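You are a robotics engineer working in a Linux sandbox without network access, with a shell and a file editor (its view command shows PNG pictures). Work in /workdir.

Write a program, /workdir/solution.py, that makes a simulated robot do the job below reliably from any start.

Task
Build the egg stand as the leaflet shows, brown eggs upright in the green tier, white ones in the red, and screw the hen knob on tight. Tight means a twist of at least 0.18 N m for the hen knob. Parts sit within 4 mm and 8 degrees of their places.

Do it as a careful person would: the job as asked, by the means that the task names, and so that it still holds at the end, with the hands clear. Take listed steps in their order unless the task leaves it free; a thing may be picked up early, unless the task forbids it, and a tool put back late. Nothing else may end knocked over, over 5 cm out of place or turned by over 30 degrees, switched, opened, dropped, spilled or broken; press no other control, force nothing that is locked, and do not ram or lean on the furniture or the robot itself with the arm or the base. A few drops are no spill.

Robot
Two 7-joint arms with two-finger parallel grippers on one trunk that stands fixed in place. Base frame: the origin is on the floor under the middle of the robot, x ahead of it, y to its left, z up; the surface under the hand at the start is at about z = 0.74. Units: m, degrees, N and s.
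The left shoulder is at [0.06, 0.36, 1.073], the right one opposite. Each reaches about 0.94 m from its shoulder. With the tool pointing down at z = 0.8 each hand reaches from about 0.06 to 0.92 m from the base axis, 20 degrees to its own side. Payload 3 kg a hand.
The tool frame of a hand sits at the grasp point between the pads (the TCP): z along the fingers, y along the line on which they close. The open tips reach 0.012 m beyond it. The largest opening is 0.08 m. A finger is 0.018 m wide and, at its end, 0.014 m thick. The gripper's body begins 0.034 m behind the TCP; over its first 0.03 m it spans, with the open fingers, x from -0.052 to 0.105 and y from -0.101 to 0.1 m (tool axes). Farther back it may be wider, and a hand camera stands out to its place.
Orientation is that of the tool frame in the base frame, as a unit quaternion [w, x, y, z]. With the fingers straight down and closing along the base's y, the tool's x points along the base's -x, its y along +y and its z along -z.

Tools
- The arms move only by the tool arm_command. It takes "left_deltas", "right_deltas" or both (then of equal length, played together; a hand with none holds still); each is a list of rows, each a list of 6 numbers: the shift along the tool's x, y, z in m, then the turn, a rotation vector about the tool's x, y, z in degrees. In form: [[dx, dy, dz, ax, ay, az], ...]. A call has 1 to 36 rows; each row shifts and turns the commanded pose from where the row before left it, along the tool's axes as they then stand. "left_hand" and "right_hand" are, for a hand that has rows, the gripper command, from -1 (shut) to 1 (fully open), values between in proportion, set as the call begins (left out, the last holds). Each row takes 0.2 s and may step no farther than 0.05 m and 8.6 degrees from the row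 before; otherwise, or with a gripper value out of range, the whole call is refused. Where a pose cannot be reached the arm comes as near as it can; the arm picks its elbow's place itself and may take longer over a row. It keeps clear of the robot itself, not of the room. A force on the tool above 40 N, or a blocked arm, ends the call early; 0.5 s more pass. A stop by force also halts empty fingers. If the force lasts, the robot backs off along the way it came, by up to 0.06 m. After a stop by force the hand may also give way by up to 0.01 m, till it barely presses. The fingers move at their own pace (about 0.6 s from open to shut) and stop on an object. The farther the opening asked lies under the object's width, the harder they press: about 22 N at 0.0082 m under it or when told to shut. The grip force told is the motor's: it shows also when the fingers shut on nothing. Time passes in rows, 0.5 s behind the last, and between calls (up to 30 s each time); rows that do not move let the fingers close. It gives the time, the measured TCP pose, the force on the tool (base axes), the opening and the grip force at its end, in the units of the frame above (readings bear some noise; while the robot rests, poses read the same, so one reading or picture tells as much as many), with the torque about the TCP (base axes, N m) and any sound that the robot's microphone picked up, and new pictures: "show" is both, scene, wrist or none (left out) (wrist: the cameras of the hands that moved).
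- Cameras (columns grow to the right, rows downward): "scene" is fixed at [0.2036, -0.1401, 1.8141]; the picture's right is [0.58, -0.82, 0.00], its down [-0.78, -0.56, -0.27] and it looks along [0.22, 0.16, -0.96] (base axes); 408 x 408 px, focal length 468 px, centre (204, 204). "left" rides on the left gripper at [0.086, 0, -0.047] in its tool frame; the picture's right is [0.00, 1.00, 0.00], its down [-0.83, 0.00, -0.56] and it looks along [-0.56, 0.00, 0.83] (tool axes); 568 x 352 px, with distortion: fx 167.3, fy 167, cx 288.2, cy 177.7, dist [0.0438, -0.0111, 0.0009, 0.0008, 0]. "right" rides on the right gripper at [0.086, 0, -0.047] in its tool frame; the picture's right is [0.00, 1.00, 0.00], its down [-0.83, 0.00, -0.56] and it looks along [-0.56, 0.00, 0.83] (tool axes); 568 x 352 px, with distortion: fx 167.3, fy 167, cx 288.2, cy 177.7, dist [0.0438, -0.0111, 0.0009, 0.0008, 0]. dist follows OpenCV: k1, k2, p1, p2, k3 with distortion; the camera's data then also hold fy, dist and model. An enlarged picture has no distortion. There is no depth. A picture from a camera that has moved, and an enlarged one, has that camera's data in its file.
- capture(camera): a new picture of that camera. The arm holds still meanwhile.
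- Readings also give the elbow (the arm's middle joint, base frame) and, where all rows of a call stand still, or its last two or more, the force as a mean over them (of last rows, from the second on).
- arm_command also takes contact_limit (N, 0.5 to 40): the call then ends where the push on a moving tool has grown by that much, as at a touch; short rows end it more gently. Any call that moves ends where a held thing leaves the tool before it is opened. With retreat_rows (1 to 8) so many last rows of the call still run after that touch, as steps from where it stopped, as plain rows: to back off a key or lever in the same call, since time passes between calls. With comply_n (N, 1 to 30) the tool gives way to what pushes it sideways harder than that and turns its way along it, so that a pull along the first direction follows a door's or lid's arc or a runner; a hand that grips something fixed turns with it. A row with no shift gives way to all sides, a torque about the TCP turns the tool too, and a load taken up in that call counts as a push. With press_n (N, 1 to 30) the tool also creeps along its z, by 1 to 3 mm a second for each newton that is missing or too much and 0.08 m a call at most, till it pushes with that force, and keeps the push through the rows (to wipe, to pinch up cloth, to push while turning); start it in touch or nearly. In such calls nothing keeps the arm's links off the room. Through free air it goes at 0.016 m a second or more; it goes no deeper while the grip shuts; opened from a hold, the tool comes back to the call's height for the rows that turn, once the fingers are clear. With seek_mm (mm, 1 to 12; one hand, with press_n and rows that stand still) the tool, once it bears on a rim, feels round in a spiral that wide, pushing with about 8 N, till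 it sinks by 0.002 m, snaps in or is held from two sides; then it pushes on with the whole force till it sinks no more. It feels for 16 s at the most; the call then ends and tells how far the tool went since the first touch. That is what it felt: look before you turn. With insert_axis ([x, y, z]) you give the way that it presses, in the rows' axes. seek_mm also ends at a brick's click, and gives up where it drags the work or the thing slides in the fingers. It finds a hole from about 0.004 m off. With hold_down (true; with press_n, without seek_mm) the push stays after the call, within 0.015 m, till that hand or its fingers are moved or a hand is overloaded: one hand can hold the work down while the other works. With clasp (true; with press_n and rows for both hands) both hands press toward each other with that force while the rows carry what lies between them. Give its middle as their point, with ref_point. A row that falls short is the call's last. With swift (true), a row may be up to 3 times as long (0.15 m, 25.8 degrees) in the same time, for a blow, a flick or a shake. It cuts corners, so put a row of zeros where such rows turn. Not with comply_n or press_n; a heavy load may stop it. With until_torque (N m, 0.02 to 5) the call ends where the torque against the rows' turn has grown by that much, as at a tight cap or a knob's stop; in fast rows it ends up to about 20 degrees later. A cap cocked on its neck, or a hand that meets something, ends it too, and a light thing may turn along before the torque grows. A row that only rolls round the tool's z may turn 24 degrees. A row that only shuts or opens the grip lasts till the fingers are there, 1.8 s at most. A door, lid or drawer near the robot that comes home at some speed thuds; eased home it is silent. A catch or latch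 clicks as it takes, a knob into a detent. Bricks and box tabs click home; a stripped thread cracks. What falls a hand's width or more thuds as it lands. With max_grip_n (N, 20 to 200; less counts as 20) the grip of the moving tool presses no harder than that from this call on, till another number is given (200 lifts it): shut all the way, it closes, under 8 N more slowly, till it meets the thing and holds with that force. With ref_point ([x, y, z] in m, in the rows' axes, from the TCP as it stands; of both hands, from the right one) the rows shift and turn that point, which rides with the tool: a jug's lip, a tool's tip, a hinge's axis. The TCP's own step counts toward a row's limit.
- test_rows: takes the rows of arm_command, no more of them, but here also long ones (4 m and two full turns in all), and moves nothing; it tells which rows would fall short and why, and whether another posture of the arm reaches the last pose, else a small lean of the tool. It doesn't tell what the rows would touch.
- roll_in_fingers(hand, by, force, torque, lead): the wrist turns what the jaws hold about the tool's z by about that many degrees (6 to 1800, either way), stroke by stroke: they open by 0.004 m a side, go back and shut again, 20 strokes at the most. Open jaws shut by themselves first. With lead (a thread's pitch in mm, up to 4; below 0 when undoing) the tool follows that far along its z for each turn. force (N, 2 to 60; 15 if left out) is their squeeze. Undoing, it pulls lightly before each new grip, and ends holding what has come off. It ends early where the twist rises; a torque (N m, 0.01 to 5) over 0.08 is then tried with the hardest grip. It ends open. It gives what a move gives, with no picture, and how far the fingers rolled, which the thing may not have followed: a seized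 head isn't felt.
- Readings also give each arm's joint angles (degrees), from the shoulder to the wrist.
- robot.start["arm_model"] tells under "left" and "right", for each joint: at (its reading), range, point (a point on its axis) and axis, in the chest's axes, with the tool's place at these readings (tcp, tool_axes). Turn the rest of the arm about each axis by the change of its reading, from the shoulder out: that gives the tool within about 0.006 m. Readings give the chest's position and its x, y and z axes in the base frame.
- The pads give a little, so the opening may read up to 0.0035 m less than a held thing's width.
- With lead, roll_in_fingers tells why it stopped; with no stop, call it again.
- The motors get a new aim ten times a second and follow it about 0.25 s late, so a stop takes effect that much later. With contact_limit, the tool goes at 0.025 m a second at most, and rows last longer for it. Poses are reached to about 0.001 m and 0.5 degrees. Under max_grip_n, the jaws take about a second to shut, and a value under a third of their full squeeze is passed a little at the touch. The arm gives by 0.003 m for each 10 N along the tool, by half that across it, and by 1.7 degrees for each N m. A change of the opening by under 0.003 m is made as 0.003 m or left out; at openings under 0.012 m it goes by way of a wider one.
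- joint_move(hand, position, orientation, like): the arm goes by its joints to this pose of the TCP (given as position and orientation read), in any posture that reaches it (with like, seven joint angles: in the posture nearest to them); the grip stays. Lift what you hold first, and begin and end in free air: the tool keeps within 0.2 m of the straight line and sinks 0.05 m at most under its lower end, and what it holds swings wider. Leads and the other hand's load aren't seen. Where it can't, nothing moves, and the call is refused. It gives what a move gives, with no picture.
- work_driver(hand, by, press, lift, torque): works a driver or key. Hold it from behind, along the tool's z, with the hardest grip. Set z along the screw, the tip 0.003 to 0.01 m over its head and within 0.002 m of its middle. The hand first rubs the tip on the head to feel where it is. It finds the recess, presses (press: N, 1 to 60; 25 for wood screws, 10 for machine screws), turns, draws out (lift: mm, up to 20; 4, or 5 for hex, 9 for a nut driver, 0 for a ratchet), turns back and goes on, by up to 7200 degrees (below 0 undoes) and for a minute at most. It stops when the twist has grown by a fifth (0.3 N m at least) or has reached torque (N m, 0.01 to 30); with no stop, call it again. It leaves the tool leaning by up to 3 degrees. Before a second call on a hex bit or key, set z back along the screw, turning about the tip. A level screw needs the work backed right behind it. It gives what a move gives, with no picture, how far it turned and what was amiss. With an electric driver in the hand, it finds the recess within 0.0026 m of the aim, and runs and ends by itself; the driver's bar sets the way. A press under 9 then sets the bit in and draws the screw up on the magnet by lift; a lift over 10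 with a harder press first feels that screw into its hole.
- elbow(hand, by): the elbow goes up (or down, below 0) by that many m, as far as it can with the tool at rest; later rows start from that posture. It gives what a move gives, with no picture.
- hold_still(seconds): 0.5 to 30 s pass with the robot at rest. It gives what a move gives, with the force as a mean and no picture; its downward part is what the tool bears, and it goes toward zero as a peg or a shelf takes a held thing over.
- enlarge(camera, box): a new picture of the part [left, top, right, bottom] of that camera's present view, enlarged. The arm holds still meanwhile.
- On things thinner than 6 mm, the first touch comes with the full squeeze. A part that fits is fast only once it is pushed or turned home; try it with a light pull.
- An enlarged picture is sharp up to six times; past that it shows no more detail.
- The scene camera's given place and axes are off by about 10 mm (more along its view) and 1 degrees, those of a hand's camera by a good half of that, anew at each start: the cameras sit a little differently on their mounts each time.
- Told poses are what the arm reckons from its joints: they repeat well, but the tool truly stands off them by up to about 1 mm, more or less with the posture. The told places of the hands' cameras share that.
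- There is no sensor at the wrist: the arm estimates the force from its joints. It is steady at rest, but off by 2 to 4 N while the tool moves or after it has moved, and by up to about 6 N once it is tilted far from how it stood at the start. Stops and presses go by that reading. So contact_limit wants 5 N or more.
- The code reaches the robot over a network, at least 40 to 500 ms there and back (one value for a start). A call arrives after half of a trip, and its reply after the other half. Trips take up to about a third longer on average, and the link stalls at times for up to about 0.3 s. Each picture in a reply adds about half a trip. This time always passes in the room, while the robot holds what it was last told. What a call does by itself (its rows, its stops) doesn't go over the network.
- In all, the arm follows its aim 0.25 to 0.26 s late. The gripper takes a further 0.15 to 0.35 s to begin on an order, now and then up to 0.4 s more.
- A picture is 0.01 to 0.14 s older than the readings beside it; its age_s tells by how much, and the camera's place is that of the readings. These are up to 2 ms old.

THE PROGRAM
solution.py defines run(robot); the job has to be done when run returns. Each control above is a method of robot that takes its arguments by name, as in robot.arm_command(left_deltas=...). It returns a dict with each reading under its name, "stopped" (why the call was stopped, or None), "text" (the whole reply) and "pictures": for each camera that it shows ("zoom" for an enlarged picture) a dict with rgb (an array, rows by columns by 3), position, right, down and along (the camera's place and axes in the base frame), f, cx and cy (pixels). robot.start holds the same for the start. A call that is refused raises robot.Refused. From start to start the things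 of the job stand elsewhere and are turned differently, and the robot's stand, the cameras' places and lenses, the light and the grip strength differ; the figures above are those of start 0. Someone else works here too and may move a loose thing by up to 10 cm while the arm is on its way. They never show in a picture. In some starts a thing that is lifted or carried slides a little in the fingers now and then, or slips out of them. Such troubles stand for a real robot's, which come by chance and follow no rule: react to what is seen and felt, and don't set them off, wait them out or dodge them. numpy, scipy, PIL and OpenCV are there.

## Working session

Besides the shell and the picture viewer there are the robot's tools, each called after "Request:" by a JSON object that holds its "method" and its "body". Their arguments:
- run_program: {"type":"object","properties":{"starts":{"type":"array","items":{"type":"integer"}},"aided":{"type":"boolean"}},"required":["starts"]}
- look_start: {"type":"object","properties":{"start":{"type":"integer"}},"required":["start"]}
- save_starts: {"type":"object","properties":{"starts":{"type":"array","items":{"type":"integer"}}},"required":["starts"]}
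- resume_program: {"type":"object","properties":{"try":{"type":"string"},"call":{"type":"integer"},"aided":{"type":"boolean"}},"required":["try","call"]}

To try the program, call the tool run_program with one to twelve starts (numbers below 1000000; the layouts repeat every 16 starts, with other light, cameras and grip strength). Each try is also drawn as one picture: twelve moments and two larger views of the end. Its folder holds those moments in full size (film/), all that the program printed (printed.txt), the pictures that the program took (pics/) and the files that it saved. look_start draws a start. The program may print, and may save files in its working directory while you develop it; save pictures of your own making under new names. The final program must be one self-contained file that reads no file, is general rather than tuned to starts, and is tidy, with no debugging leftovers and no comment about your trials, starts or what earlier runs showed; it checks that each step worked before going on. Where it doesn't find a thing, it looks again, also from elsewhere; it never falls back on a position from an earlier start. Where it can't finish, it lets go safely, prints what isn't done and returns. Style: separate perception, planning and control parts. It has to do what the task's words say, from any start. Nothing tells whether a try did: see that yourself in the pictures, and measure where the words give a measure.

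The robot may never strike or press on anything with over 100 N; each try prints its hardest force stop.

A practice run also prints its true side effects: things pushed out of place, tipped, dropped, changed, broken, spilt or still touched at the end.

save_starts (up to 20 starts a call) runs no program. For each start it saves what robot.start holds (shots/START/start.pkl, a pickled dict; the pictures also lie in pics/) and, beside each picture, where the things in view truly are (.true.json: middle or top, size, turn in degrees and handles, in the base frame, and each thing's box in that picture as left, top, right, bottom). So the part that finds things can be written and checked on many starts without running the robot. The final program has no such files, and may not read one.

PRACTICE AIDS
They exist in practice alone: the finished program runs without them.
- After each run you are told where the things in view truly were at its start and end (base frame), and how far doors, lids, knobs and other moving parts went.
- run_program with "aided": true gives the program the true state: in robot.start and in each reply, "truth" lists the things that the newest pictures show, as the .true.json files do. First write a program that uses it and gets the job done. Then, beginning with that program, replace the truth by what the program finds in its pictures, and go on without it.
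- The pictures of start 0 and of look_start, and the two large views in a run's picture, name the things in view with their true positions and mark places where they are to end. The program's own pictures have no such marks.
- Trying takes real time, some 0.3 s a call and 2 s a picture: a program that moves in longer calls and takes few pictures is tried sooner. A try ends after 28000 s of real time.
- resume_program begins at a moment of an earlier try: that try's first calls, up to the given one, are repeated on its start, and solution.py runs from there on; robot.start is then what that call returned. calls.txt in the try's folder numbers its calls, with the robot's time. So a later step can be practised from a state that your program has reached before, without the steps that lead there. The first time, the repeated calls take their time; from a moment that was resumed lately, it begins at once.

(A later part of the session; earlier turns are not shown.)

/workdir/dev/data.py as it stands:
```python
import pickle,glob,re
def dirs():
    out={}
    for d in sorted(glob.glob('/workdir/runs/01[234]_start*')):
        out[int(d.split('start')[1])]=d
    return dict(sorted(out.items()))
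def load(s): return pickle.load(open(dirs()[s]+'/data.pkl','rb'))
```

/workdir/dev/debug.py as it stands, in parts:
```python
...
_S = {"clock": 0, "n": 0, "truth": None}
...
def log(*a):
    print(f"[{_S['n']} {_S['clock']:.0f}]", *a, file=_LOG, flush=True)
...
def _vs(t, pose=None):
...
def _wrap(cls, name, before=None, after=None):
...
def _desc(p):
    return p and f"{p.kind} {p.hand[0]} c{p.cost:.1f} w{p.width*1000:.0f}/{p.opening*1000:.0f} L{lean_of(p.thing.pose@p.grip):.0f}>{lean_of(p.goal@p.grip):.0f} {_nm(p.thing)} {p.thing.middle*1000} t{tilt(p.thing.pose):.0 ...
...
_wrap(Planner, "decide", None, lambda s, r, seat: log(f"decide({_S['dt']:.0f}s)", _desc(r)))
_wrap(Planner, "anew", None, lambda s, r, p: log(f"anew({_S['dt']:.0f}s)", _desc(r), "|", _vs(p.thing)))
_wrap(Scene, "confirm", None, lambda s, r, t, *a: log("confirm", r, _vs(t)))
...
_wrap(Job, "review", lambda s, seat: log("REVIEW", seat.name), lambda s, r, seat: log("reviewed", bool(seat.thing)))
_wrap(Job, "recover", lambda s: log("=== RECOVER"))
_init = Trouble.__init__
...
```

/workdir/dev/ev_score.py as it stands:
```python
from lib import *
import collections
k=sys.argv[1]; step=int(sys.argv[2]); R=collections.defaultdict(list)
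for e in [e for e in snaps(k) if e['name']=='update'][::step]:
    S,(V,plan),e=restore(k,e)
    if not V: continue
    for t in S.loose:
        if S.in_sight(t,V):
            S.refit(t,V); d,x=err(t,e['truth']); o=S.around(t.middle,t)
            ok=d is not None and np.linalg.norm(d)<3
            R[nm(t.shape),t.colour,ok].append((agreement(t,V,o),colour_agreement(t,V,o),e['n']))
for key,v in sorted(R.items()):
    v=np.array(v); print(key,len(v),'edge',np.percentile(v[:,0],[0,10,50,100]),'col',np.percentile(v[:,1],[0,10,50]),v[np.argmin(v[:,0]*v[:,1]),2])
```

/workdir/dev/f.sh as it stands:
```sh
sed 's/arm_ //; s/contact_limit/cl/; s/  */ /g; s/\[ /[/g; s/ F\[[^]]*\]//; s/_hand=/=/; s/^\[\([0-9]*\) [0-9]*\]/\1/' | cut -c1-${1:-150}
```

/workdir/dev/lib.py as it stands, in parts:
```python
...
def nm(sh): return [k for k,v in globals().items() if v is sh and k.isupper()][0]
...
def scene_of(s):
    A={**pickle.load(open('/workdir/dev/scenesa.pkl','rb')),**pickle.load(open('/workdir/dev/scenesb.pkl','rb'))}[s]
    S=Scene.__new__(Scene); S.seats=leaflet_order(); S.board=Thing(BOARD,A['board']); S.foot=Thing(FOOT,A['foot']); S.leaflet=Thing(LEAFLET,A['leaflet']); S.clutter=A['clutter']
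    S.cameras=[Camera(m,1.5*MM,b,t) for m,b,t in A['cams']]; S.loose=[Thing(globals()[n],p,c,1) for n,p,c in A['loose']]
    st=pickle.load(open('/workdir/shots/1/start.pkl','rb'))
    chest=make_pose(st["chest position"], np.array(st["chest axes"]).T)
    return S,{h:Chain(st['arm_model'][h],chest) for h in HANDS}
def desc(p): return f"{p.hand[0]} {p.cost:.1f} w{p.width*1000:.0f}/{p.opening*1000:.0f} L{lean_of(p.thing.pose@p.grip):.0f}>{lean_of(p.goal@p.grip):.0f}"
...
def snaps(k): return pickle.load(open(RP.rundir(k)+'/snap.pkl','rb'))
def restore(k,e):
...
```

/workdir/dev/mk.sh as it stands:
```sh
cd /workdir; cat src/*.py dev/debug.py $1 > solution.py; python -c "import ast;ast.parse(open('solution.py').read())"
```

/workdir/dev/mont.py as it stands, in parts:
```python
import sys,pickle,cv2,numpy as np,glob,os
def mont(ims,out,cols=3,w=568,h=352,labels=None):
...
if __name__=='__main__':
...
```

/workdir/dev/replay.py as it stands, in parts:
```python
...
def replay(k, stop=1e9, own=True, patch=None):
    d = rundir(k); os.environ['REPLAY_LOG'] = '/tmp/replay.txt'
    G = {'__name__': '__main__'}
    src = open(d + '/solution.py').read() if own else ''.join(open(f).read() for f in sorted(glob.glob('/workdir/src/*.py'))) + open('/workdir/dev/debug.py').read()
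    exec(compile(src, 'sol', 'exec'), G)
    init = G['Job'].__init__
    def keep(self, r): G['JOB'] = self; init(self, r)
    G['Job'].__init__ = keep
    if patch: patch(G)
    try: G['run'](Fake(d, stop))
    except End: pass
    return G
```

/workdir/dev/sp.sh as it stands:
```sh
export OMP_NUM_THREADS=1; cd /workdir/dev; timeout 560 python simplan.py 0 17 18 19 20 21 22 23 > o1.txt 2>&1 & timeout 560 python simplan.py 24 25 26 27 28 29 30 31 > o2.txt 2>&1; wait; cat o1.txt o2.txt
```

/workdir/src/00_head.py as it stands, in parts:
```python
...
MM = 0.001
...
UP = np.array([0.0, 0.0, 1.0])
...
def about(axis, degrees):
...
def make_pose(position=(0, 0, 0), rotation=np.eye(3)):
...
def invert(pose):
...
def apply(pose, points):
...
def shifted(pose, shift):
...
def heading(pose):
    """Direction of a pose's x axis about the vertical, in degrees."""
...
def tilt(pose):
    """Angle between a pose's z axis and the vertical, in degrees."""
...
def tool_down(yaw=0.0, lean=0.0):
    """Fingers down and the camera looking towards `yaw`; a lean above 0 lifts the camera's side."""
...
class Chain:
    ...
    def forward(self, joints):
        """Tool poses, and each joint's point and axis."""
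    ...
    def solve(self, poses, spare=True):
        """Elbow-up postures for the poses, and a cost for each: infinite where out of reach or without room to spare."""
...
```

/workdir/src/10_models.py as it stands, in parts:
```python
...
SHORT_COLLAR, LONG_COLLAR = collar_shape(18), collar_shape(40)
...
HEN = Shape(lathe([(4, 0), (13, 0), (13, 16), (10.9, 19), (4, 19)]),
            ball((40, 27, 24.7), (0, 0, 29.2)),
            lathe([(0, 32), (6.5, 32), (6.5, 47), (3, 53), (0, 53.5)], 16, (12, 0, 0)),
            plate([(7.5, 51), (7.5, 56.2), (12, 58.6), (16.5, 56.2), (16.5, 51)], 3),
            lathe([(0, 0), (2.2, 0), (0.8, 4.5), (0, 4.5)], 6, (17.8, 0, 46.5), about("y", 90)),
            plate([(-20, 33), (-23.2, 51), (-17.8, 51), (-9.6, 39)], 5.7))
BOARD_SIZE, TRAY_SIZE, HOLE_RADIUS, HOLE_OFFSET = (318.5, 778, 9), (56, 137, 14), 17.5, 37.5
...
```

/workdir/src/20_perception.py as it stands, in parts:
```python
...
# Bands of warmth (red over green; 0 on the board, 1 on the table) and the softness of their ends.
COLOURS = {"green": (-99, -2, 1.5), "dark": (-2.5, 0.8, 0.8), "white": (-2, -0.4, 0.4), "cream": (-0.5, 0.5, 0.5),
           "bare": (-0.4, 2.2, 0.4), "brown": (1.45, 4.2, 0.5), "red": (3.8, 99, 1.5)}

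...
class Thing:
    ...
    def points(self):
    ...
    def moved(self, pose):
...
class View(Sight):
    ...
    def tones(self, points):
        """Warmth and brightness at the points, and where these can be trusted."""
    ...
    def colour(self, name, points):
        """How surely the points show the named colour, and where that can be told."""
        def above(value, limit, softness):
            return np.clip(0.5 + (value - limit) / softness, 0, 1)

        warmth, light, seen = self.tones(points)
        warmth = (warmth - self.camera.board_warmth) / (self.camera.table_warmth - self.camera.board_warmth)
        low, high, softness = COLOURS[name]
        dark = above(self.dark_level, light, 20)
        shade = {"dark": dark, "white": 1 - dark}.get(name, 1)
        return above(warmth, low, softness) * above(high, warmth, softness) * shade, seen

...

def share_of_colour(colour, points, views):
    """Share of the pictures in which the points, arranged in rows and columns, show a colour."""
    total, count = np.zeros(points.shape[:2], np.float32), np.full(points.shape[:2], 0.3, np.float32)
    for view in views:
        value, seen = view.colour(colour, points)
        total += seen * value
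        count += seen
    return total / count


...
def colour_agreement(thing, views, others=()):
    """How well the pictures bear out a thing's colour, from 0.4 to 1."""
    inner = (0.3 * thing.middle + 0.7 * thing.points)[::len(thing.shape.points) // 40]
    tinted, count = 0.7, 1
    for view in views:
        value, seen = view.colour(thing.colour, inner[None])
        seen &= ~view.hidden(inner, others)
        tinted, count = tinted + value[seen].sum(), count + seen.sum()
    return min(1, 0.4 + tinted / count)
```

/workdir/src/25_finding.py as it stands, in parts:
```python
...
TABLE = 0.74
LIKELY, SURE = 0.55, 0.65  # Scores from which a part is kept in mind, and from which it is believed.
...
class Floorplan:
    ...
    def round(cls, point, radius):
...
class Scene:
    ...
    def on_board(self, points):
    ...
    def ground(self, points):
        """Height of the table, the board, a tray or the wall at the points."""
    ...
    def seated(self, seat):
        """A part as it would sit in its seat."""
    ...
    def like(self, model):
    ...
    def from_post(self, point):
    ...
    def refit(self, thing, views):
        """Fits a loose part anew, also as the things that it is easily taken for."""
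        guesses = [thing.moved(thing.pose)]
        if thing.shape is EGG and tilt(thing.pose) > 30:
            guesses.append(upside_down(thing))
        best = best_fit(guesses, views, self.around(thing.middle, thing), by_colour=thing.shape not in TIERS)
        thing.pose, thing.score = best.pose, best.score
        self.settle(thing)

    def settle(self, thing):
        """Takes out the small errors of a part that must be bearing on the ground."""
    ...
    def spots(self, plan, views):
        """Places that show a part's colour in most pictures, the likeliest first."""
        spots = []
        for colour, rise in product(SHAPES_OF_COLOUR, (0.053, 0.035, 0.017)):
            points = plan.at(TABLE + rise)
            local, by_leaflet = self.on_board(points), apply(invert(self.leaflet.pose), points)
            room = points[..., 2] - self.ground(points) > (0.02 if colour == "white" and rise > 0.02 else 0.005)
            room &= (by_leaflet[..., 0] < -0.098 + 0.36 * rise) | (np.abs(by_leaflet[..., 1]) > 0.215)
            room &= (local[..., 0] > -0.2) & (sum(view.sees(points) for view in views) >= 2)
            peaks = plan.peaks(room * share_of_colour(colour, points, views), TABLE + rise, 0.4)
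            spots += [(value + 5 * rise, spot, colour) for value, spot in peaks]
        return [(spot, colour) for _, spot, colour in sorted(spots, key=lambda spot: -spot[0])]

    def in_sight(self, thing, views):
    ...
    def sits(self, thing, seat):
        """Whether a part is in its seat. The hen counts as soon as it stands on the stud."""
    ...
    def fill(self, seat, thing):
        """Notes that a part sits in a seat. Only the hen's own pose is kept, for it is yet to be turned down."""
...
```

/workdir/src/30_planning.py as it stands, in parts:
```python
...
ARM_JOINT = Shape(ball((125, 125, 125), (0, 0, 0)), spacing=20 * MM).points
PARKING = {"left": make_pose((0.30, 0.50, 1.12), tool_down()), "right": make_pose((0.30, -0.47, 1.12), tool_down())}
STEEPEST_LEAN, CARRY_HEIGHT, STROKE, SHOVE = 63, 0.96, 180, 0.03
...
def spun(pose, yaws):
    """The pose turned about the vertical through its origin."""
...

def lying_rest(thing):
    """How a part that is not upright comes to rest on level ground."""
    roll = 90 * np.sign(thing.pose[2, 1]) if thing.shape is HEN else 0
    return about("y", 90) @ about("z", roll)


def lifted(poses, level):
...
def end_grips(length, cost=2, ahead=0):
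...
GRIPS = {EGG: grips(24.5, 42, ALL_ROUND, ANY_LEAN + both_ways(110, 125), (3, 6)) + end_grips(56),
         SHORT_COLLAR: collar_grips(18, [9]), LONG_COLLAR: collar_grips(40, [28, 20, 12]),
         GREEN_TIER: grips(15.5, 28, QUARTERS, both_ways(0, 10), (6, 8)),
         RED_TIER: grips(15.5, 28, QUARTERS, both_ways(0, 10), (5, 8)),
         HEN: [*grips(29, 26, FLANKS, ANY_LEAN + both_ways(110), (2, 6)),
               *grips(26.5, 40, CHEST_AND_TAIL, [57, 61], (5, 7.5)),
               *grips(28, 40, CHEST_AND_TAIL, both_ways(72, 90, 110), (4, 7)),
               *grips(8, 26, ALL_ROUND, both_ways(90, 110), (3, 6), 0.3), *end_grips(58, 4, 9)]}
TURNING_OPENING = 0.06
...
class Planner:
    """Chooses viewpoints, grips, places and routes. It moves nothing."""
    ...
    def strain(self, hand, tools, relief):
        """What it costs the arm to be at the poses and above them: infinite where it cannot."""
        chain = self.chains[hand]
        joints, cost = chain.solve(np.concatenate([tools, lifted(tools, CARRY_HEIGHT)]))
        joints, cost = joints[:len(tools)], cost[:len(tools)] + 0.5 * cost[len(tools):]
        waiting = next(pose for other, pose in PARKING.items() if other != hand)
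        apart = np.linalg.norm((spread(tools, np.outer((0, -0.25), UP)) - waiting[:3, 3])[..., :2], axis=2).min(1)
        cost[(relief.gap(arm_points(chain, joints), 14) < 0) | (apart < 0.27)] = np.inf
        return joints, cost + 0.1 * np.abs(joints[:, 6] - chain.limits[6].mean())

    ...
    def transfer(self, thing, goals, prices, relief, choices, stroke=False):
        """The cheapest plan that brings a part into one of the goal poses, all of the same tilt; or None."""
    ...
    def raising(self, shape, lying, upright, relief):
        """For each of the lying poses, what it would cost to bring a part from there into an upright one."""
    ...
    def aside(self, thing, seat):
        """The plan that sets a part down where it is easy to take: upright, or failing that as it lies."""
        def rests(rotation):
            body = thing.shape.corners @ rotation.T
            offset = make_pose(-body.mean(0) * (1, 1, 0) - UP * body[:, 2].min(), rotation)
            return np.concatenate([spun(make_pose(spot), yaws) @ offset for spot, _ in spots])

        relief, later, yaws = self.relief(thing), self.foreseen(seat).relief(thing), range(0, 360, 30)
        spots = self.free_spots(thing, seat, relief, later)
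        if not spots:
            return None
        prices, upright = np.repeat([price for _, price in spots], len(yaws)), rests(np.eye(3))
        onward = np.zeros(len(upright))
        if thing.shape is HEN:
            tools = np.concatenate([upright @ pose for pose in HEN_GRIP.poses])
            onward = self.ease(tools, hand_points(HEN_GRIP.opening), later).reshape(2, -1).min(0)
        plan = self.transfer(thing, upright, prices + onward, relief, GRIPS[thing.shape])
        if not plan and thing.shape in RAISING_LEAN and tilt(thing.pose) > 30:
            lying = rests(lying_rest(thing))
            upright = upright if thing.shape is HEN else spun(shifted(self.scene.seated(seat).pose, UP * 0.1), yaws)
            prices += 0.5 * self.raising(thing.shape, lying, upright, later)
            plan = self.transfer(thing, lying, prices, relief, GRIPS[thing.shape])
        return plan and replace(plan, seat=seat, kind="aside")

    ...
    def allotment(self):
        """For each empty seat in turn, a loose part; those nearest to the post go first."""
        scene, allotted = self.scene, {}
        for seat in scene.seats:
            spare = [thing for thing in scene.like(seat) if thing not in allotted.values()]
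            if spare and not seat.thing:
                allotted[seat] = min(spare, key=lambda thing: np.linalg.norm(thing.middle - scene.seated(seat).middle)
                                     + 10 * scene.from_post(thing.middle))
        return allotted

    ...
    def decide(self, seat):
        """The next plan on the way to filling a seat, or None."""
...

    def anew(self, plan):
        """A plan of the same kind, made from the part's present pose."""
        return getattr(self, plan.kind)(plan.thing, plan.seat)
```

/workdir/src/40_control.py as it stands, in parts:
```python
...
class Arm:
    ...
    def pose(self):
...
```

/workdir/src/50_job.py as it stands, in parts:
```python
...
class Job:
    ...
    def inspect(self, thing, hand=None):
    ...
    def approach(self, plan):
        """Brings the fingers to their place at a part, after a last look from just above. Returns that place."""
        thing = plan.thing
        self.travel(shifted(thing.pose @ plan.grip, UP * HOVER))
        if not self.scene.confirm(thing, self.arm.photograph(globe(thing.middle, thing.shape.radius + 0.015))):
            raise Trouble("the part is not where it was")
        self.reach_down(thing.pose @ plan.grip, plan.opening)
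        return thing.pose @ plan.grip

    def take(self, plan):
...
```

View /workdir/dev/a.png

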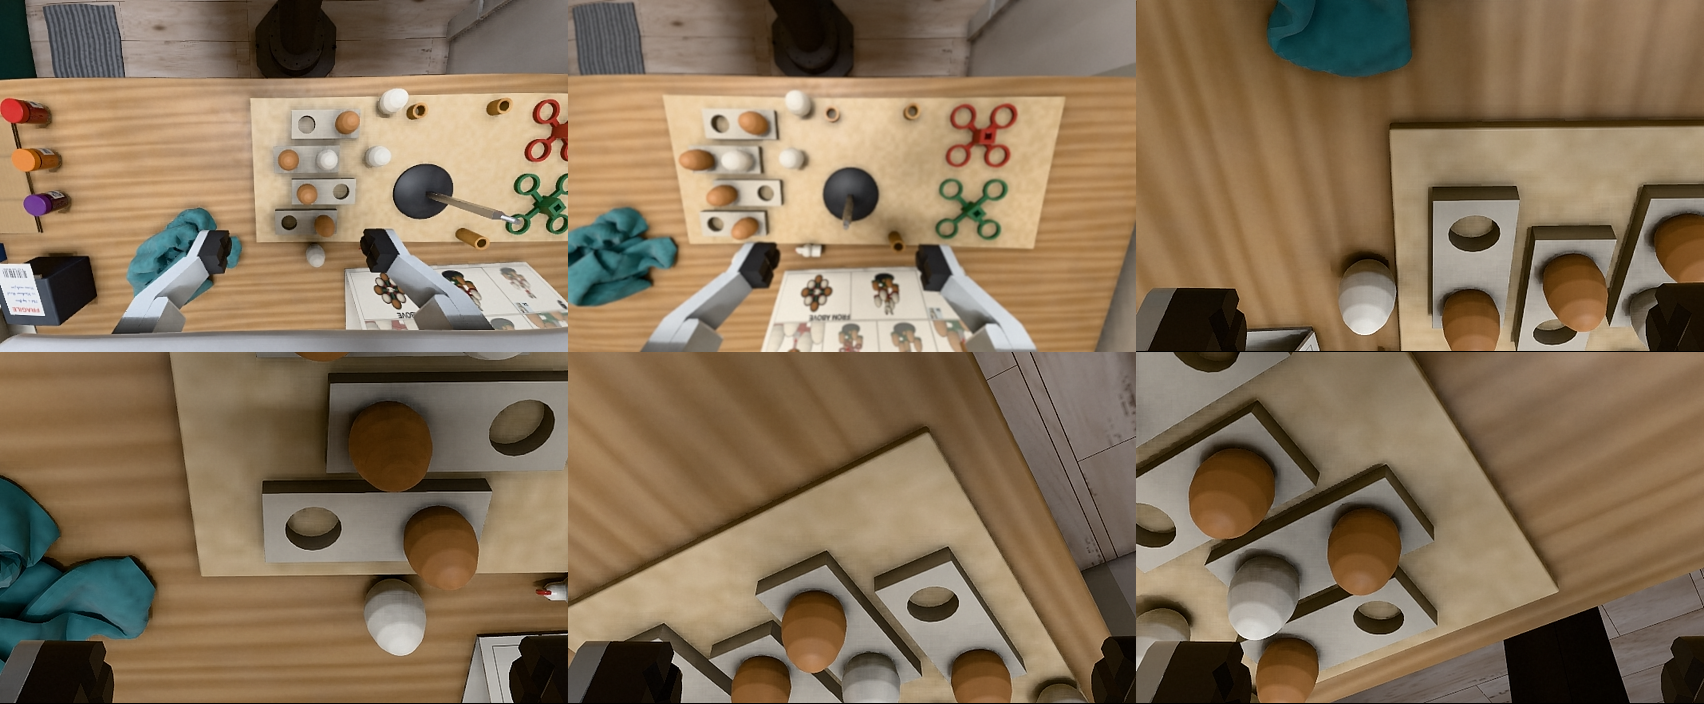

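```bash
cd /workdir; python - <<'EOF'
def sub(f,a,b):
    s=open(f).read(); assert s.count(a)==1,(f,a,s.count(a)); open(f,'w').write(s.replace(a,b))
sub('src/30_planning.py','*end_grips(58, 4, 9)]}','*end_grips(58, 4, 9), *end_grips(51, 4.5, -14)]}')
EOF
cd dev; python t2.py; python simplan.py 29; tail -1 /tmp/replay.txt | cut -c1-80
```

```text
w58/74 lean-90 c4.0 L12 gap-8.7 own12.2 easeinf [np.float64(inf), np.float64(inf)]
w58/74 lean-90 c4.8 L12 gap-4.8 own16.8 easeinf [np.float64(inf), np.float64(inf)]
w58/74 lean90 c4.0 L25 gap-10.4 own4.7 easeinf [np.float64(inf), np.float64(inf)]
w58/74 lean90 c4.8 L25 gap-6.8 own8.4 easeinf [np.float64(inf), np.float64(inf)]
w51/67 lean-90 c4.5 L12 gap2.0 own21.7 ease0.1 [np.float64(0.2), np.float64(inf)]
w51/60 lean-90 c5.2 L12 gap0.7 own9.0 ease0.1 [np.float64(inf), np.float64(inf)]
w51/67 lean-90 c5.3 L12 gap5.9 own21.9 ease0.1 [np.float64(0.2), np.float64(inf)]
w51/60 lean-90 c6.0 L12 gap6.5 own10.7 ease0.1 [np.float64(0.2), np.float64(inf)]
w51/67 lean90 c4.5 L12 gap0.1 own9.1 ease0.3 [np.float64(inf), np.float64(inf)]
w51/60 lean90 c5.2 L12 gap0.7 own9.0 ease0.3 [np.float64(inf), np.float64(inf)]
w51/67 lean90 c5.3 L12 gap4.0 own31.3 ease0.3 [np.float64(inf), np.float64(inf)]
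w51/60 lean90 c6.0 L12 gap4.6 own9.8 ease0.3 [np.float64(inf), np.float64(inf)]
13 46s 14 STUCK hen knob
[1181 2765] search
```

```bash
cd /workdir; python - <<'EOF'
def sub(f,a,b):
    s=open(f).read(); assert s.count(a)==1,(f,a,s.count(a)); open(f,'w').write(s.replace(a,b))
sub('src/30_planning.py','''def lying_rest(thing):
    """How a part that is not upright comes to rest on level ground."""
    roll = 90 * np.sign(thing.pose[2, 1]) if thing.shape is HEN else 0
    return about("y", 90) @ about("z", roll)
''','''def lying_rests(thing):
    """Ways to lay down a part that is not upright: as it would rest, then rolled ever more as it lies now."""
    if thing.shape is not HEN:
        return [about("y", 90)]
    roll = np.degrees(np.arctan2(thing.pose[2, 1], -thing.pose[2, 0]))
    return [about("y", 90) @ about("z", angle) for angle in np.linspace(90 * np.sign(roll), roll, 3)]
''')
sub('src/30_planning.py','''            lying = rests(lying_rest(thing))
            upright = upright if thing.shape is HEN else spun(shifted(self.scene.seated(seat).pose, UP * 0.1), yaws)
            prices += 0.5 * self.raising(thing.shape, lying, upright, later)
            plan = self.transfer(thing, lying, prices, relief, GRIPS[thing.shape])
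''','''            ways = [rests(rotation) for rotation in lying_rests(thing)]
            upright = upright if thing.shape is HEN else spun(shifted(self.scene.seated(seat).pose, UP * 0.1), yaws)
            prices += 0.5 * self.raising(thing.shape, ways[0], upright, later)
            for lying in ways:
                plan = plan or self.transfer(thing, lying, prices, relief, GRIPS[thing.shape])
''')
EOF
cd dev; python simplan.py 29; tail -1 /tmp/replay.txt | cut -c1-80
```

```text
13 11s 17 [0]as:hen kno t81>90 l 7.5 w51/67 L12>19 | [13]as:hen kno t90>90 l 6.0 w58/74 L4>30 | [13]as:hen kno t90>0 l 3.7 w40/56 L33>57
[1181 2765] search
```

```bash
cd /workdir/dev; export OMP_NUM_THREADS=1; timeout 575 python simplan.py 0 17 18 19 20 21 22 23 24 25 26 27 28 30 31 | cut -c1-330; tail -1 /tmp/replay.txt | cut -c1-80
```

```text
0 11s 16 lower s l 3.2 w29/45 L34>34 | [13]as:hen kno t90>90 r 4.1 w40/56 L19>18 | [13]as:hen kno t90>0 l 4.4 w40/56 L33>57
1 10s 16 [13]as:hen kno t91>90 r 3.2 w26/42 L4>0 | [13]as:hen kno t90>0 l 3.8 w40/56 L33>57
2 7s 14 
3 24s 17 [0]as:white e t0>0 l 0.9 w42/58 L0>0 | [0]as:hen kno t89>0 l 4.5 w40/56 L28>61 | [6]as:long co t90>180 l 7.1 w29/45 L33>57
4 46s 19 [0]sh:hen kno t87>87 r 1.9 w0/0 L0>0 | [0]as:hen kno t87>90 l 6.1 w40/56 L10>6 | [4]as:brown e t85>90 l 4.6 w56/72 L16>15 | brown e l 4.4 w42/58 L56>34 | [6]as:long co t90>90 l 4.2 w29/45 L0>0 | long co l 3.8 w29/45 L45>45 | STUCK upper short collar | [13]as:hen kno t90>0 l 3.7 w40/56 L33>57
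5 12s 17 [4]as:brown e t104>90 r 3.8 w42/58 L6>20 | brown e l 4.4 w42/58 L50>40 | [13]as:hen kno t92>90 r 3.2 w26/42 L2>0 | [13]as:hen kno t90>0 l 3.8 w40/56 L33>57
6 23s 17 [6]as:long co t90>90 l 3.8 w29/45 L0>0 | long co l 3.7 w29/45 L45>45 | [13]as:hen kno t90>90 r 3.6 w40/56 L0>6 | [13]as:hen kno t90>0 l 3.9 w40/56 L33>57
7 27s 17 [0]as:long co t59>90 r 6.0 w29/45 L34>15 | long co l 4.0 w29/45 L50>40 | [13]as:hen kno t90>90 r 6.5 w58/74 L11>15 | [13]as:hen kno t90>0 l 4.1 w40/56 L33>57
8 94s 21 [0]as:white e t0>0 r 1.0 w42/58 L0>0 | [0]as:upper s t37>90 l 8.4 w29/45 L3>50 | [0]as:hen kno t88>90 l 6.2 w40/56 L2>6 | [12]as:upper s t90>90 l 3.1 w29/45 L0>0 | [12]as:upper s t90>90 l 3.0 w29/45 L0>0
9 11s 16 [0]as:white e t0>0 r 1.4 w42/58 L16>16 | [0]as:hen kno t87>0 r 8.4 w40/56 L27>61
10 10s 16 [0]as:hen kno t89>90 l 7.4 w51/67 L9>0 | [13]as:hen kno t90>0 l 3.6 w40/56 L33>57
11 21s 16 [6]as:long co t90>90 l 4.2 w29/45 L0>0 | long co l 3.8 w29/45 L50>40 | [13]as:hen kno t90>0 r 4.7 w40/56 L29>61
12 26s 17 [0]as:brown e t0>0 l 1.4 w42/58 L0>0 | lower s l 5.2 w29/45 L7>45 | [13]as:hen kno t88>90 l 4.9 w40/49 L22>21 | [13]as:hen kno t90>0 l 3.8 w40/56 L33>57
14 8s 15 [0]as:hen kno t90>0 r 6.3 w40/56 L29>61
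15 15s 17 [0]as:white e t0>0 r 1.2 w42/58 L0>0 | [13]as:hen kno t89>90 l 4.7 w40/56 L21>21 | [13]as:hen kno t90>0 l 3.8 w40/56 L33>57
[1798 4032] === RECOVER
```

```bash
cd /workdir/dev; export OMP_NUM_THREADS=1; sleep 5; python ev_score.py 018_start33 2 > o1.txt 2>&1 & cat > t2.py <<'EOF'
from lib import *
for s in (20,24):
    S,ch=scene_of(s); P=Planner(S,ch)
    for t in S.loose: S.settle(t)
    for t in S.loose:
        if t.shape is SHORT_COLLAR: print(s,t.middle,S.on_board(t.middle),round(tilt(t.pose)),t.pose[:3,2],S.from_post(t.middle))
    print(S.foot.middle,S.board.pose[:3,3])
    n=0
    for seat in S.seats[:13]:
        while not seat.thing and n<19:
            n+=1
            p=P.decide(seat)
            if not p: print('STUCK',seat.name); break
            if p.thing.shape is SHORT_COLLAR: print(p.kind,p.seat.name,p.thing.middle,'->',p.goal[:3,3],p.goal[:3,2],desc(p))
            S.loose.remove(p.thing)
            if p.kind!='to_seat': S.loose.append(p.thing.moved(p.goal)); continue
            seat.thing=S.seated(seat)
        if seat is S.seats[11]: pickle.dump(([(nm(t.shape),t.pose,t.colour) for t in S.loose]),open(f'/tmp/st{s}.pkl','wb'))
EOF
python t2.py; wait; cat o1.txt
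```

```text
20 [0.3  0.3  0.75] [-0.17  0.14  0.01] 27 [-0.45  0.    0.89] 0.23702174413547086
20 [0.33 0.22 0.76] [-0.14  0.06  0.01] 0 [0. 0. 1.] 0.1703308150543655
[0.48 0.14 0.83] [0.47 0.16 0.75]
to_seat lower short collar [0.33 0.22 0.76] -> [0.48 0.14 0.86] [0. 0. 1.] r 1.4 w29/45 L0>0
STUCK upper short collar
24 [0.35 0.28 0.75] [-0.17 -0.03  0.01] 37 [-0.6 -0.   0.8] 0.20634604184490438
24 [0.42 0.38 0.76] [-0.1   0.07  0.01] 0 [0. 0. 1.] 0.16691637411710564
[0.56 0.29 0.83] [0.52 0.31 0.75]
aside upper short collar [0.35 0.28 0.75] -> [0.48 0.66 0.76] [ 1. -0. -0.] l 8.4 w29/45 L3>50
to_seat lower short collar [0.42 0.38 0.76] -> [0.56 0.29 0.86] [0. 0. 1.] l 2.4 w29/45 L8>8
aside upper short collar [0.49 0.66 0.76] -> [0.55 0.55 0.76] [ 0.87 -0.5   0.  ] l 3.1 w29/45 L0>0
aside upper short collar [0.56 0.55 0.76] -> [0.55 0.55 0.76] [ 0.87 -0.5   0.  ] l 3.0 w29/45 L0>0
aside upper short collar [0.56 0.55 0.76] -> [0.55 0.55 0.76] [ 0.87 -0.5   0.  ] l 3.0 w29/45 L0>0
aside upper short collar [0.56 0.55 0.76] -> [0.55 0.55 0.76] [ 0.87 -0.5   0.  ] l 3.0 w29/45 L0>0
('EGG', 'brown', np.False_) 3 edge [0.37 0.38 0.4  0.73] col [1. 1. 1.] 347.0
('EGG', 'brown', np.True_) 14 edge [0.52 0.59 0.75 0.88] col [1. 1. 1.] 410.0
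('EGG', 'white', np.True_) 58 edge [0.61 0.7  0.83 0.91] col [0.46 0.5  0.71] 1181.0
('GREEN_TIER', 'green', np.True_) 1 edge [0.83 0.83 0.83 0.83] col [1. 1. 1.] 146.0
('HEN', 'white', np.True_) 18 edge [0.66 0.67 0.73 0.8 ] col [0.92 0.94 1.  ] 225.0
('LONG_COLLAR', 'brown', np.True_) 6 edge [0.68 0.73 0.79 0.8 ] col [1. 1. 1.] 524.0
('RED_TIER', 'red', np.True_) 4 edge [0.65 0.66 0.75 0.86] col [1. 1. 1.] 82.0
('SHORT_COLLAR', 'brown', np.False_) 4 edge [0.42 0.44 0.56 0.66] col [0.49 0.64 1.  ] 55.0
('SHORT_COLLAR', 'brown', np.True_) 7 edge [0.66 0.66 0.72 0.85] col [1. 1. 1.] 347.0
```

```bash
cd /workdir/dev; cat data.py; ls *.pkl; cat > t1.py <<'EOF'
from lib import *
k='018_start33'
for n in (596,660,728,1181):
  e=[x for x in snaps(k) if x['name']=='update' and x['n']<=n][-1]
  S,(V,plan),e=restore(k,e)
  for t in S.loose:
    if t.colour=='white' and S.in_sight(t,V):
        inner=(0.3*t.middle+0.7*t.points)[::len(t.shape.points)//40]
        for v in V:
            w,l,seen=v.tones(inner[None]); c=v.camera; w=(w-c.board_warmth)/(c.table_warmth-c.board_warmth)
            print(e['n'],nm(t.shape),t.middle,S.cameras.index(c),np.percentile(w[seen],[10,50,90]),np.percentile(l[seen],[10,50,90]),round(v.dark_level),round(c.board_warmth,2),round(c.table_warmth,2))
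EOF
python t1.py
```

```text
import pickle,glob,re
def dirs():
    out={}
    for d in sorted(glob.glob('/workdir/runs/01[234]_start*')):
        out[int(d.split('start')[1])]=d
    return dict(sorted(out.items()))
def load(s): return pickle.load(open(dirs()[s]+'/data.pkl','rb'))
cal_cam.pkl
cal_tool.pkl
hens.pkl
scenesa.pkl
scenesb.pkl
570 EGG [ 0.6  -0.04  0.78] 0 [-0.9  -0.52  0.04] [111.22 143.82 206.99] 100 0.12 0.23
570 EGG [ 0.6  -0.04  0.78] 0 [-1.09 -0.95 -0.47] [134.82 181.54 240.69] 100 0.12 0.23
1181 EGG [ 0.77 -0.1   0.77] 1 [-0.4  -0.26 -0.09] [131.23 159.89 218.96] 81 0.13 0.27
1181 EGG [ 0.77 -0.1   0.77] 1 [-0.49 -0.2   0.14] [104.4  139.35 179.83] 75 0.13 0.27
```

```bash
cd /workdir/dev; cat > t2.py <<'EOF'
from lib import *
for s in [0,*range(17,32)]:
    S,ch=scene_of(s); 
    ys=np.arange(0.4,1.2,0.005); w=[ys[np.argmax(S.on_board(np.column_stack([x+0*ys,ys,0*ys]))[:,1]>0.61)] for x in (0.1,0.3)]
    print(s%16,S.board.pose[:2,3],round(heading(S.board.pose)),np.array(w),end=' | ')
print(np.degrees(ch['left'].limits).T)
for hand,sg in (('left',1),('right',-1)):
  for p,yaw in (((0.30,0.50,1.12),0),((0.28,0.53,1.2),90),((0.28,0.53,1.2),60),((0.25,0.53,1.25),90),((0.22,0.53,1.25),90)):
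    j,c=ch[hand].solve(make_pose(np.array(p)*(1,sg,1),tool_down(yaw*sg))); print(hand,p,yaw,np.degrees(j[0]).round(),c,ch[hand].forward(j)[1][0,3].round(2))
EOF
python t2.py
```

```text
0 [0.47 0.16] 0 [0.77 0.77] | 1 [0.57 0.16] 0 [0.77 0.77] | 2 [0.52 0.21] 0 [0.83 0.83] | 3 [0.62 0.27] 0 [0.88 0.88] | 4 [0.47 0.16] 0 [0.77 0.77] | 5 [0.57 0.11] 0 [0.73 0.72] | 6 [0.61 0.25] -2 [0.89 0.88] | 7 [0.57 0.21] 0 [0.83 0.83] | 8 [0.52 0.31] 0 [0.92 0.92] | 9 [0.47 0.16] 0 [0.78 0.78] | 10 [0.57 0.21] 0 [0.83 0.83] | 11 [0.62 0.31] 0 [0.92 0.92] | 12 [0.52 0.31] 0 [0.92 0.92] | 13 [0.62 0.26] 0 [0.87 0.87] | 14 [0.52 0.11] 0 [0.73 0.73] | 15 [0.5  0.31] 1 [0.92 0.93] | [[-164.  -99. -164.    6. -164.  -33. -209.]
 [ 164.   99.  164.  174.  164.  179.  119.]]
left (0.3, 0.5, 1.12) 0 [-30. -53.   0. 155.   0.  78. -30.] [0.26] [-0.12  0.26  1.33]
left (0.28, 0.53, 1.2) 90 [-38. -51.   0. 143.   0.  89.  52.] [0.] [-0.1   0.24  1.33]
left (0.28, 0.53, 1.2) 60 [-38. -51.   0. 143.   0.  89.  22.] [0.] [-0.1   0.24  1.33]
left (0.25, 0.53, 1.25) 90 [-42. -53.   0. 136.   0.  97.  48.] [0.] [-0.09  0.22  1.33]
left (0.22, 0.53, 1.25) 90 [-47. -57.   0. 138.   0.  99.  43.] [0.] [-0.09  0.2   1.31]
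right (0.3, 0.5, 1.12) 0 [-30. -53.   0. 155.   0.  78. -30.] [0.26] [-0.12 -0.26  1.33]
right (0.28, 0.53, 1.2) 90 [-38. -51.   0. 143.   0.  89.  52.] [0.] [-0.1  -0.24  1.33]
right (0.28, 0.53, 1.2) 60 [-38. -51.   0. 143.   0.  89.  22.] [0.] [-0.1  -0.24  1.33]
right (0.25, 0.53, 1.25) 90 [-42. -53.   0. 136.   0.  97.  48.] [0.] [-0.09 -0.22  1.33]
right (0.22, 0.53, 1.25) 90 [-47. -57.   0. 138.   0.  99.  43.] [0.] [-0.09 -0.2   1.31]
```

```bash
cd /workdir; python - <<'EOF'
def sub(f,a,b):
    s=open(f).read(); assert s.count(a)==1,(f,a,s.count(a)); open(f,'w').write(s.replace(a,b))
sub('src/30_planning.py','''PARKING = {"left": make_pose((0.30, 0.50, 1.12), tool_down()), "right": make_pose((0.30, -0.47, 1.12), tool_down())}''',
'''PARKING = {"left": make_pose((0.28, 0.53, 1.2), tool_down(-90)), "right": make_pose((0.28, -0.53, 1.2), tool_down(90))}''')
sub('src/30_planning.py','(apart < 0.27)','(apart < 0.22)')
sub('src/30_planning.py','''        """For each empty seat in turn, a loose part; those nearest to the post go first."""''','''        """For each empty seat in turn, a loose part. Those nearest to the post go first, and before them a tipped
        collar, which needs a leaning hand and so the room of a bare stand."""''')
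sub('src/30_planning.py','''                                     + 10 * scene.from_post(thing.middle))''','''                                     + 10 * scene.from_post(thing.middle)
                                     - 10 * (thing.shape is SHORT_COLLAR and tilt(thing.pose) > 15))''')
sub('src/30_planning.py','''        plan = self.transfer(thing, upright, prices + onward, relief, GRIPS[thing.shape])
''','''        plan = None
        for drop in (0, 4, 8) if thing.shape is SHORT_COLLAR else (0,):
            goals = lifted(upright, upright[0, 2, 3] + drop * MM)
            plan = plan or self.transfer(thing, goals, prices + onward, relief, GRIPS[thing.shape])
''')
# perception
sub('src/20_perception.py','''COLOURS = {"green": (-99, -2, 1.5), "dark": (-2.5, 0.8, 0.8), "white": (-2, -0.4, 0.4), "cream": (-0.5, 0.5, 0.5),
           "bare": (-0.4, 2.2, 0.4), "brown": (1.45, 4.2, 0.5), "red": (3.8, 99, 1.5)}''','''COLOURS = {"green": (-99, -2, 1.5), "dark": (-2.5, 0.8, 0.8), "white": (-2, -0.4, 0.4), "pale": (-2, 0.2, 0.4),
           "cream": (-0.5, 0.5, 0.5), "bare": (-0.4, 2.2, 0.4), "brown": (1.45, 4.2, 0.5), "red": (3.8, 99, 1.5)}''')
sub('src/20_perception.py','''{"dark": dark, "white": 1 - dark}''','''{"dark": dark, "white": 1 - dark, "pale": 1 - dark}''')
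sub('src/20_perception.py','''def share_of_colour(colour, points, views):
    """Share of the pictures in which the points, arranged in rows and columns, show a colour."""
    total, count = np.zeros(points.shape[:2], np.float32), np.full(points.shape[:2], 0.3, np.float32)
    for view in views:
        value, seen = view.colour(colour, points)
''','''def share_of_colour(colour, points, views, board=None):
    """Share of the pictures in which the points, arranged in rows and columns, show a colour.

    With a board given, white may be as warm as the light from the table makes it, unless that board lies behind.
    """
    total, count = np.zeros(points.shape[:2], np.float32), np.full(points.shape[:2], 0.3, np.float32)
    for view in views:
        value, seen = view.colour(colour, points)
        if board and colour == "white":
            eye, ahead = apply(invert(board.pose), view.eye), apply(invert(board.pose), points)
            behind = eye + (ahead - eye) * eye[2] / (eye[2] - ahead[..., 2:])
            beside = (np.abs(behind) > (np.array(BOARD_SIZE) / 2 + 8) * MM).any(2)
            value[beside] = view.colour("pale", points)[0][beside]
''')
sub('src/20_perception.py','''view.colour(thing.colour, inner[None])''','''view.colour("pale" if thing.colour == "white" else thing.colour, inner[None])''')
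sub('src/25_finding.py','''share_of_colour(colour, points, views), TABLE + rise, 0.4)''','''share_of_colour(colour, points, views, self.board), TABLE + rise, 0.4)''')
sub('src/25_finding.py','''        """Fits a loose part anew, also as the things that it is easily taken for."""''','''        """Fits a loose part anew, an egg also end for end. A poorer look at the same place does not shake the belief."""''')
sub('src/25_finding.py','''        thing.pose, thing.score = best.pose, best.score
        self.settle(thing)
''','''        stays = best.score > LIKELY and np.linalg.norm(best.middle - thing.middle) < 3 * MM
        thing.pose, thing.score = best.pose, max(best.score, stays * thing.score)
        self.settle(thing)
''')
sub('src/50_job.py','''        thing = plan.thing
        self.last_seen = thing.middle
        self.inspect(thing, plan.hand)
        if thing in scene.loose and scene.sits(thing, seat):
            scene.fill(seat, thing)
        plan = self.planner.anew(plan) if thing in scene.loose else None
''','''        self.last_seen = plan.thing.middle
        self.inspect(plan.thing, plan.hand)
        thing = next((thing for thing in scene.like(plan.thing) if np.linalg.norm(thing.middle - self.last_seen) < 0.015), None)
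        if thing and scene.sits(thing, seat):
            return scene.fill(seat, thing)
        plan = thing and self.planner.anew(plan, thing)
''')
sub('src/30_planning.py','''    def anew(self, plan):
        """A plan of the same kind, made from the part's present pose."""
        return getattr(self, plan.kind)(plan.thing, plan.seat)''','''    def anew(self, plan, thing):
        """A plan of the same kind, made for the part as it is seen now."""
        return getattr(self, plan.kind)(thing, plan.seat)''')
sub('dev/debug.py','''lambda s, r, p: log(f"anew({_S['dt']:.0f}s)", _desc(r), "|", _vs(p.thing))''','''lambda s, r, p, t: log(f"anew({_S['dt']:.0f}s)", _desc(r), "|", _vs(t))''')
sub('dev/debug.py','''_wrap(Job, "recover"''','''_wrap(Arm, "release", None, lambda s, r, w: log(f"released twist {r:.2f}"))
_wrap(Job, "recover"''')
EOF
cd dev; bash sp.sh | cut -c1-330
```

```text
0 12s 16 [13]as:hen kno t90>90 r 4.0 w40/56 L19>18 | [13]as:hen kno t90>0 r 3.7 w40/56 L33>57
1 11s 16 [13]as:hen kno t91>90 r 3.2 w26/42 L4>0 | [13]as:hen kno t90>0 l 3.8 w40/56 L33>57
2 7s 14 
3 28s 17 [0]as:white e t0>0 l 0.9 w42/58 L0>0 | [0]as:hen kno t89>0 l 4.5 w40/56 L28>61 | [6]as:long co t90>180 l 7.1 w29/45 L33>57
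4 29s 19 [0]sh:hen kno t87>87 r 1.9 w0/0 L0>0 | [4]as:brown e t85>90 l 4.6 w56/72 L16>15 | brown e l 4.4 w42/58 L56>34 | [6]as:long co t90>90 l 4.2 w29/45 L0>0 | long co l 3.8 w29/45 L45>45 | [13]as:hen kno t87>90 r 6.6 w58/74 L5>0 | [13]as:hen kno t90>0 r 3.9 w40/56 L33>57
5 14s 17 [4]as:brown e t104>90 r 3.8 w42/58 L6>20 | brown e l 4.4 w42/58 L50>40 | [13]as:hen kno t92>90 r 3.2 w26/42 L2>0 | [13]as:hen kno t90>0 l 3.8 w40/56 L33>57
6 27s 17 [6]as:long co t90>90 l 3.8 w29/45 L0>0 | long co l 3.7 w29/45 L45>45 | [13]as:hen kno t90>90 r 3.6 w40/56 L0>6 | [13]as:hen kno t90>0 l 3.9 w40/56 L33>57
7 31s 17 [0]as:long co t59>90 r 5.6 w29/45 L34>15 | long co l 3.8 w29/45 L45>45 | [13]as:hen kno t90>90 r 6.5 w58/74 L11>15 | [13]as:hen kno t90>0 l 4.1 w40/56 L33>57
8 8s 15 [0]as:hen kno t88>0 l 8.3 w40/56 L27>61
9 11s 16 [0]as:white e t0>0 r 0.6 w42/58 L0>0 | [13]as:hen kno t87>0 r 6.7 w40/56 L27>61
10 10s 16 [0]as:hen kno t89>90 l 7.4 w51/67 L9>0 | [13]as:hen kno t90>0 l 3.6 w40/56 L33>57
11 23s 16 [6]as:long co t90>90 l 4.2 w29/45 L0>0 | long co l 3.8 w29/45 L50>40 | [13]as:hen kno t90>0 r 4.7 w40/56 L29>61
12 33s 18 [0]as:brown e t0>0 l 1.4 w42/58 L0>0 | [0]as:lower s t38>0 l 6.0 w29/45 L7>45 | [13]as:hen kno t88>90 l 4.9 w40/49 L22>21 | [13]as:hen kno t90>0 l 3.8 w40/56 L33>57
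13 13s 17 [0]as:hen kno t81>90 l 7.5 w51/67 L12>19 | [13]as:hen kno t90>90 l 6.0 w58/74 L4>30 | [13]as:hen kno t90>0 l 3.7 w40/56 L33>57
14 9s 15 [0]as:hen kno t90>0 r 6.3 w40/56 L29>61
15 17s 17 [0]as:white e t0>0 r 1.2 w42/58 L0>0 | [13]as:hen kno t89>90 l 4.7 w40/56 L21>21 | [13]as:hen kno t90>0 l 3.8 w40/56 L33>57
```

```bash
cd /workdir; sed -i 's/self.transfer(thing, goals, prices + onward, relief/self.transfer(thing, goals, prices + onward + drop \/ 2, relief/' src/30_planning.py; grep -n "drop / 2" src/30_planning.py; bash dev/mk.sh; cat > dev/sum.sh <<'EOF'
cd /workdir; for d in runs/$1*; do echo "## $d $(tail -2 $d/printed.txt | tr '\n' ' ' | cut -c1-170)"; grep -E "TROUBLE|REFUSED|Traceback|Error|UNSEEN|REVIEW|\] search|False|STOP [^t]|sound|heard" $d/log.txt | grep -v "torque grew" | bash dev/f.sh ${2:-120} | head -${3:-14}; grep "released" $d/log.txt | tail -1; done
EOF
```

```text
362:            plan = plan or self.transfer(thing, goals, prices + onward + drop / 2, relief, GRIPS[thing.shape])
```

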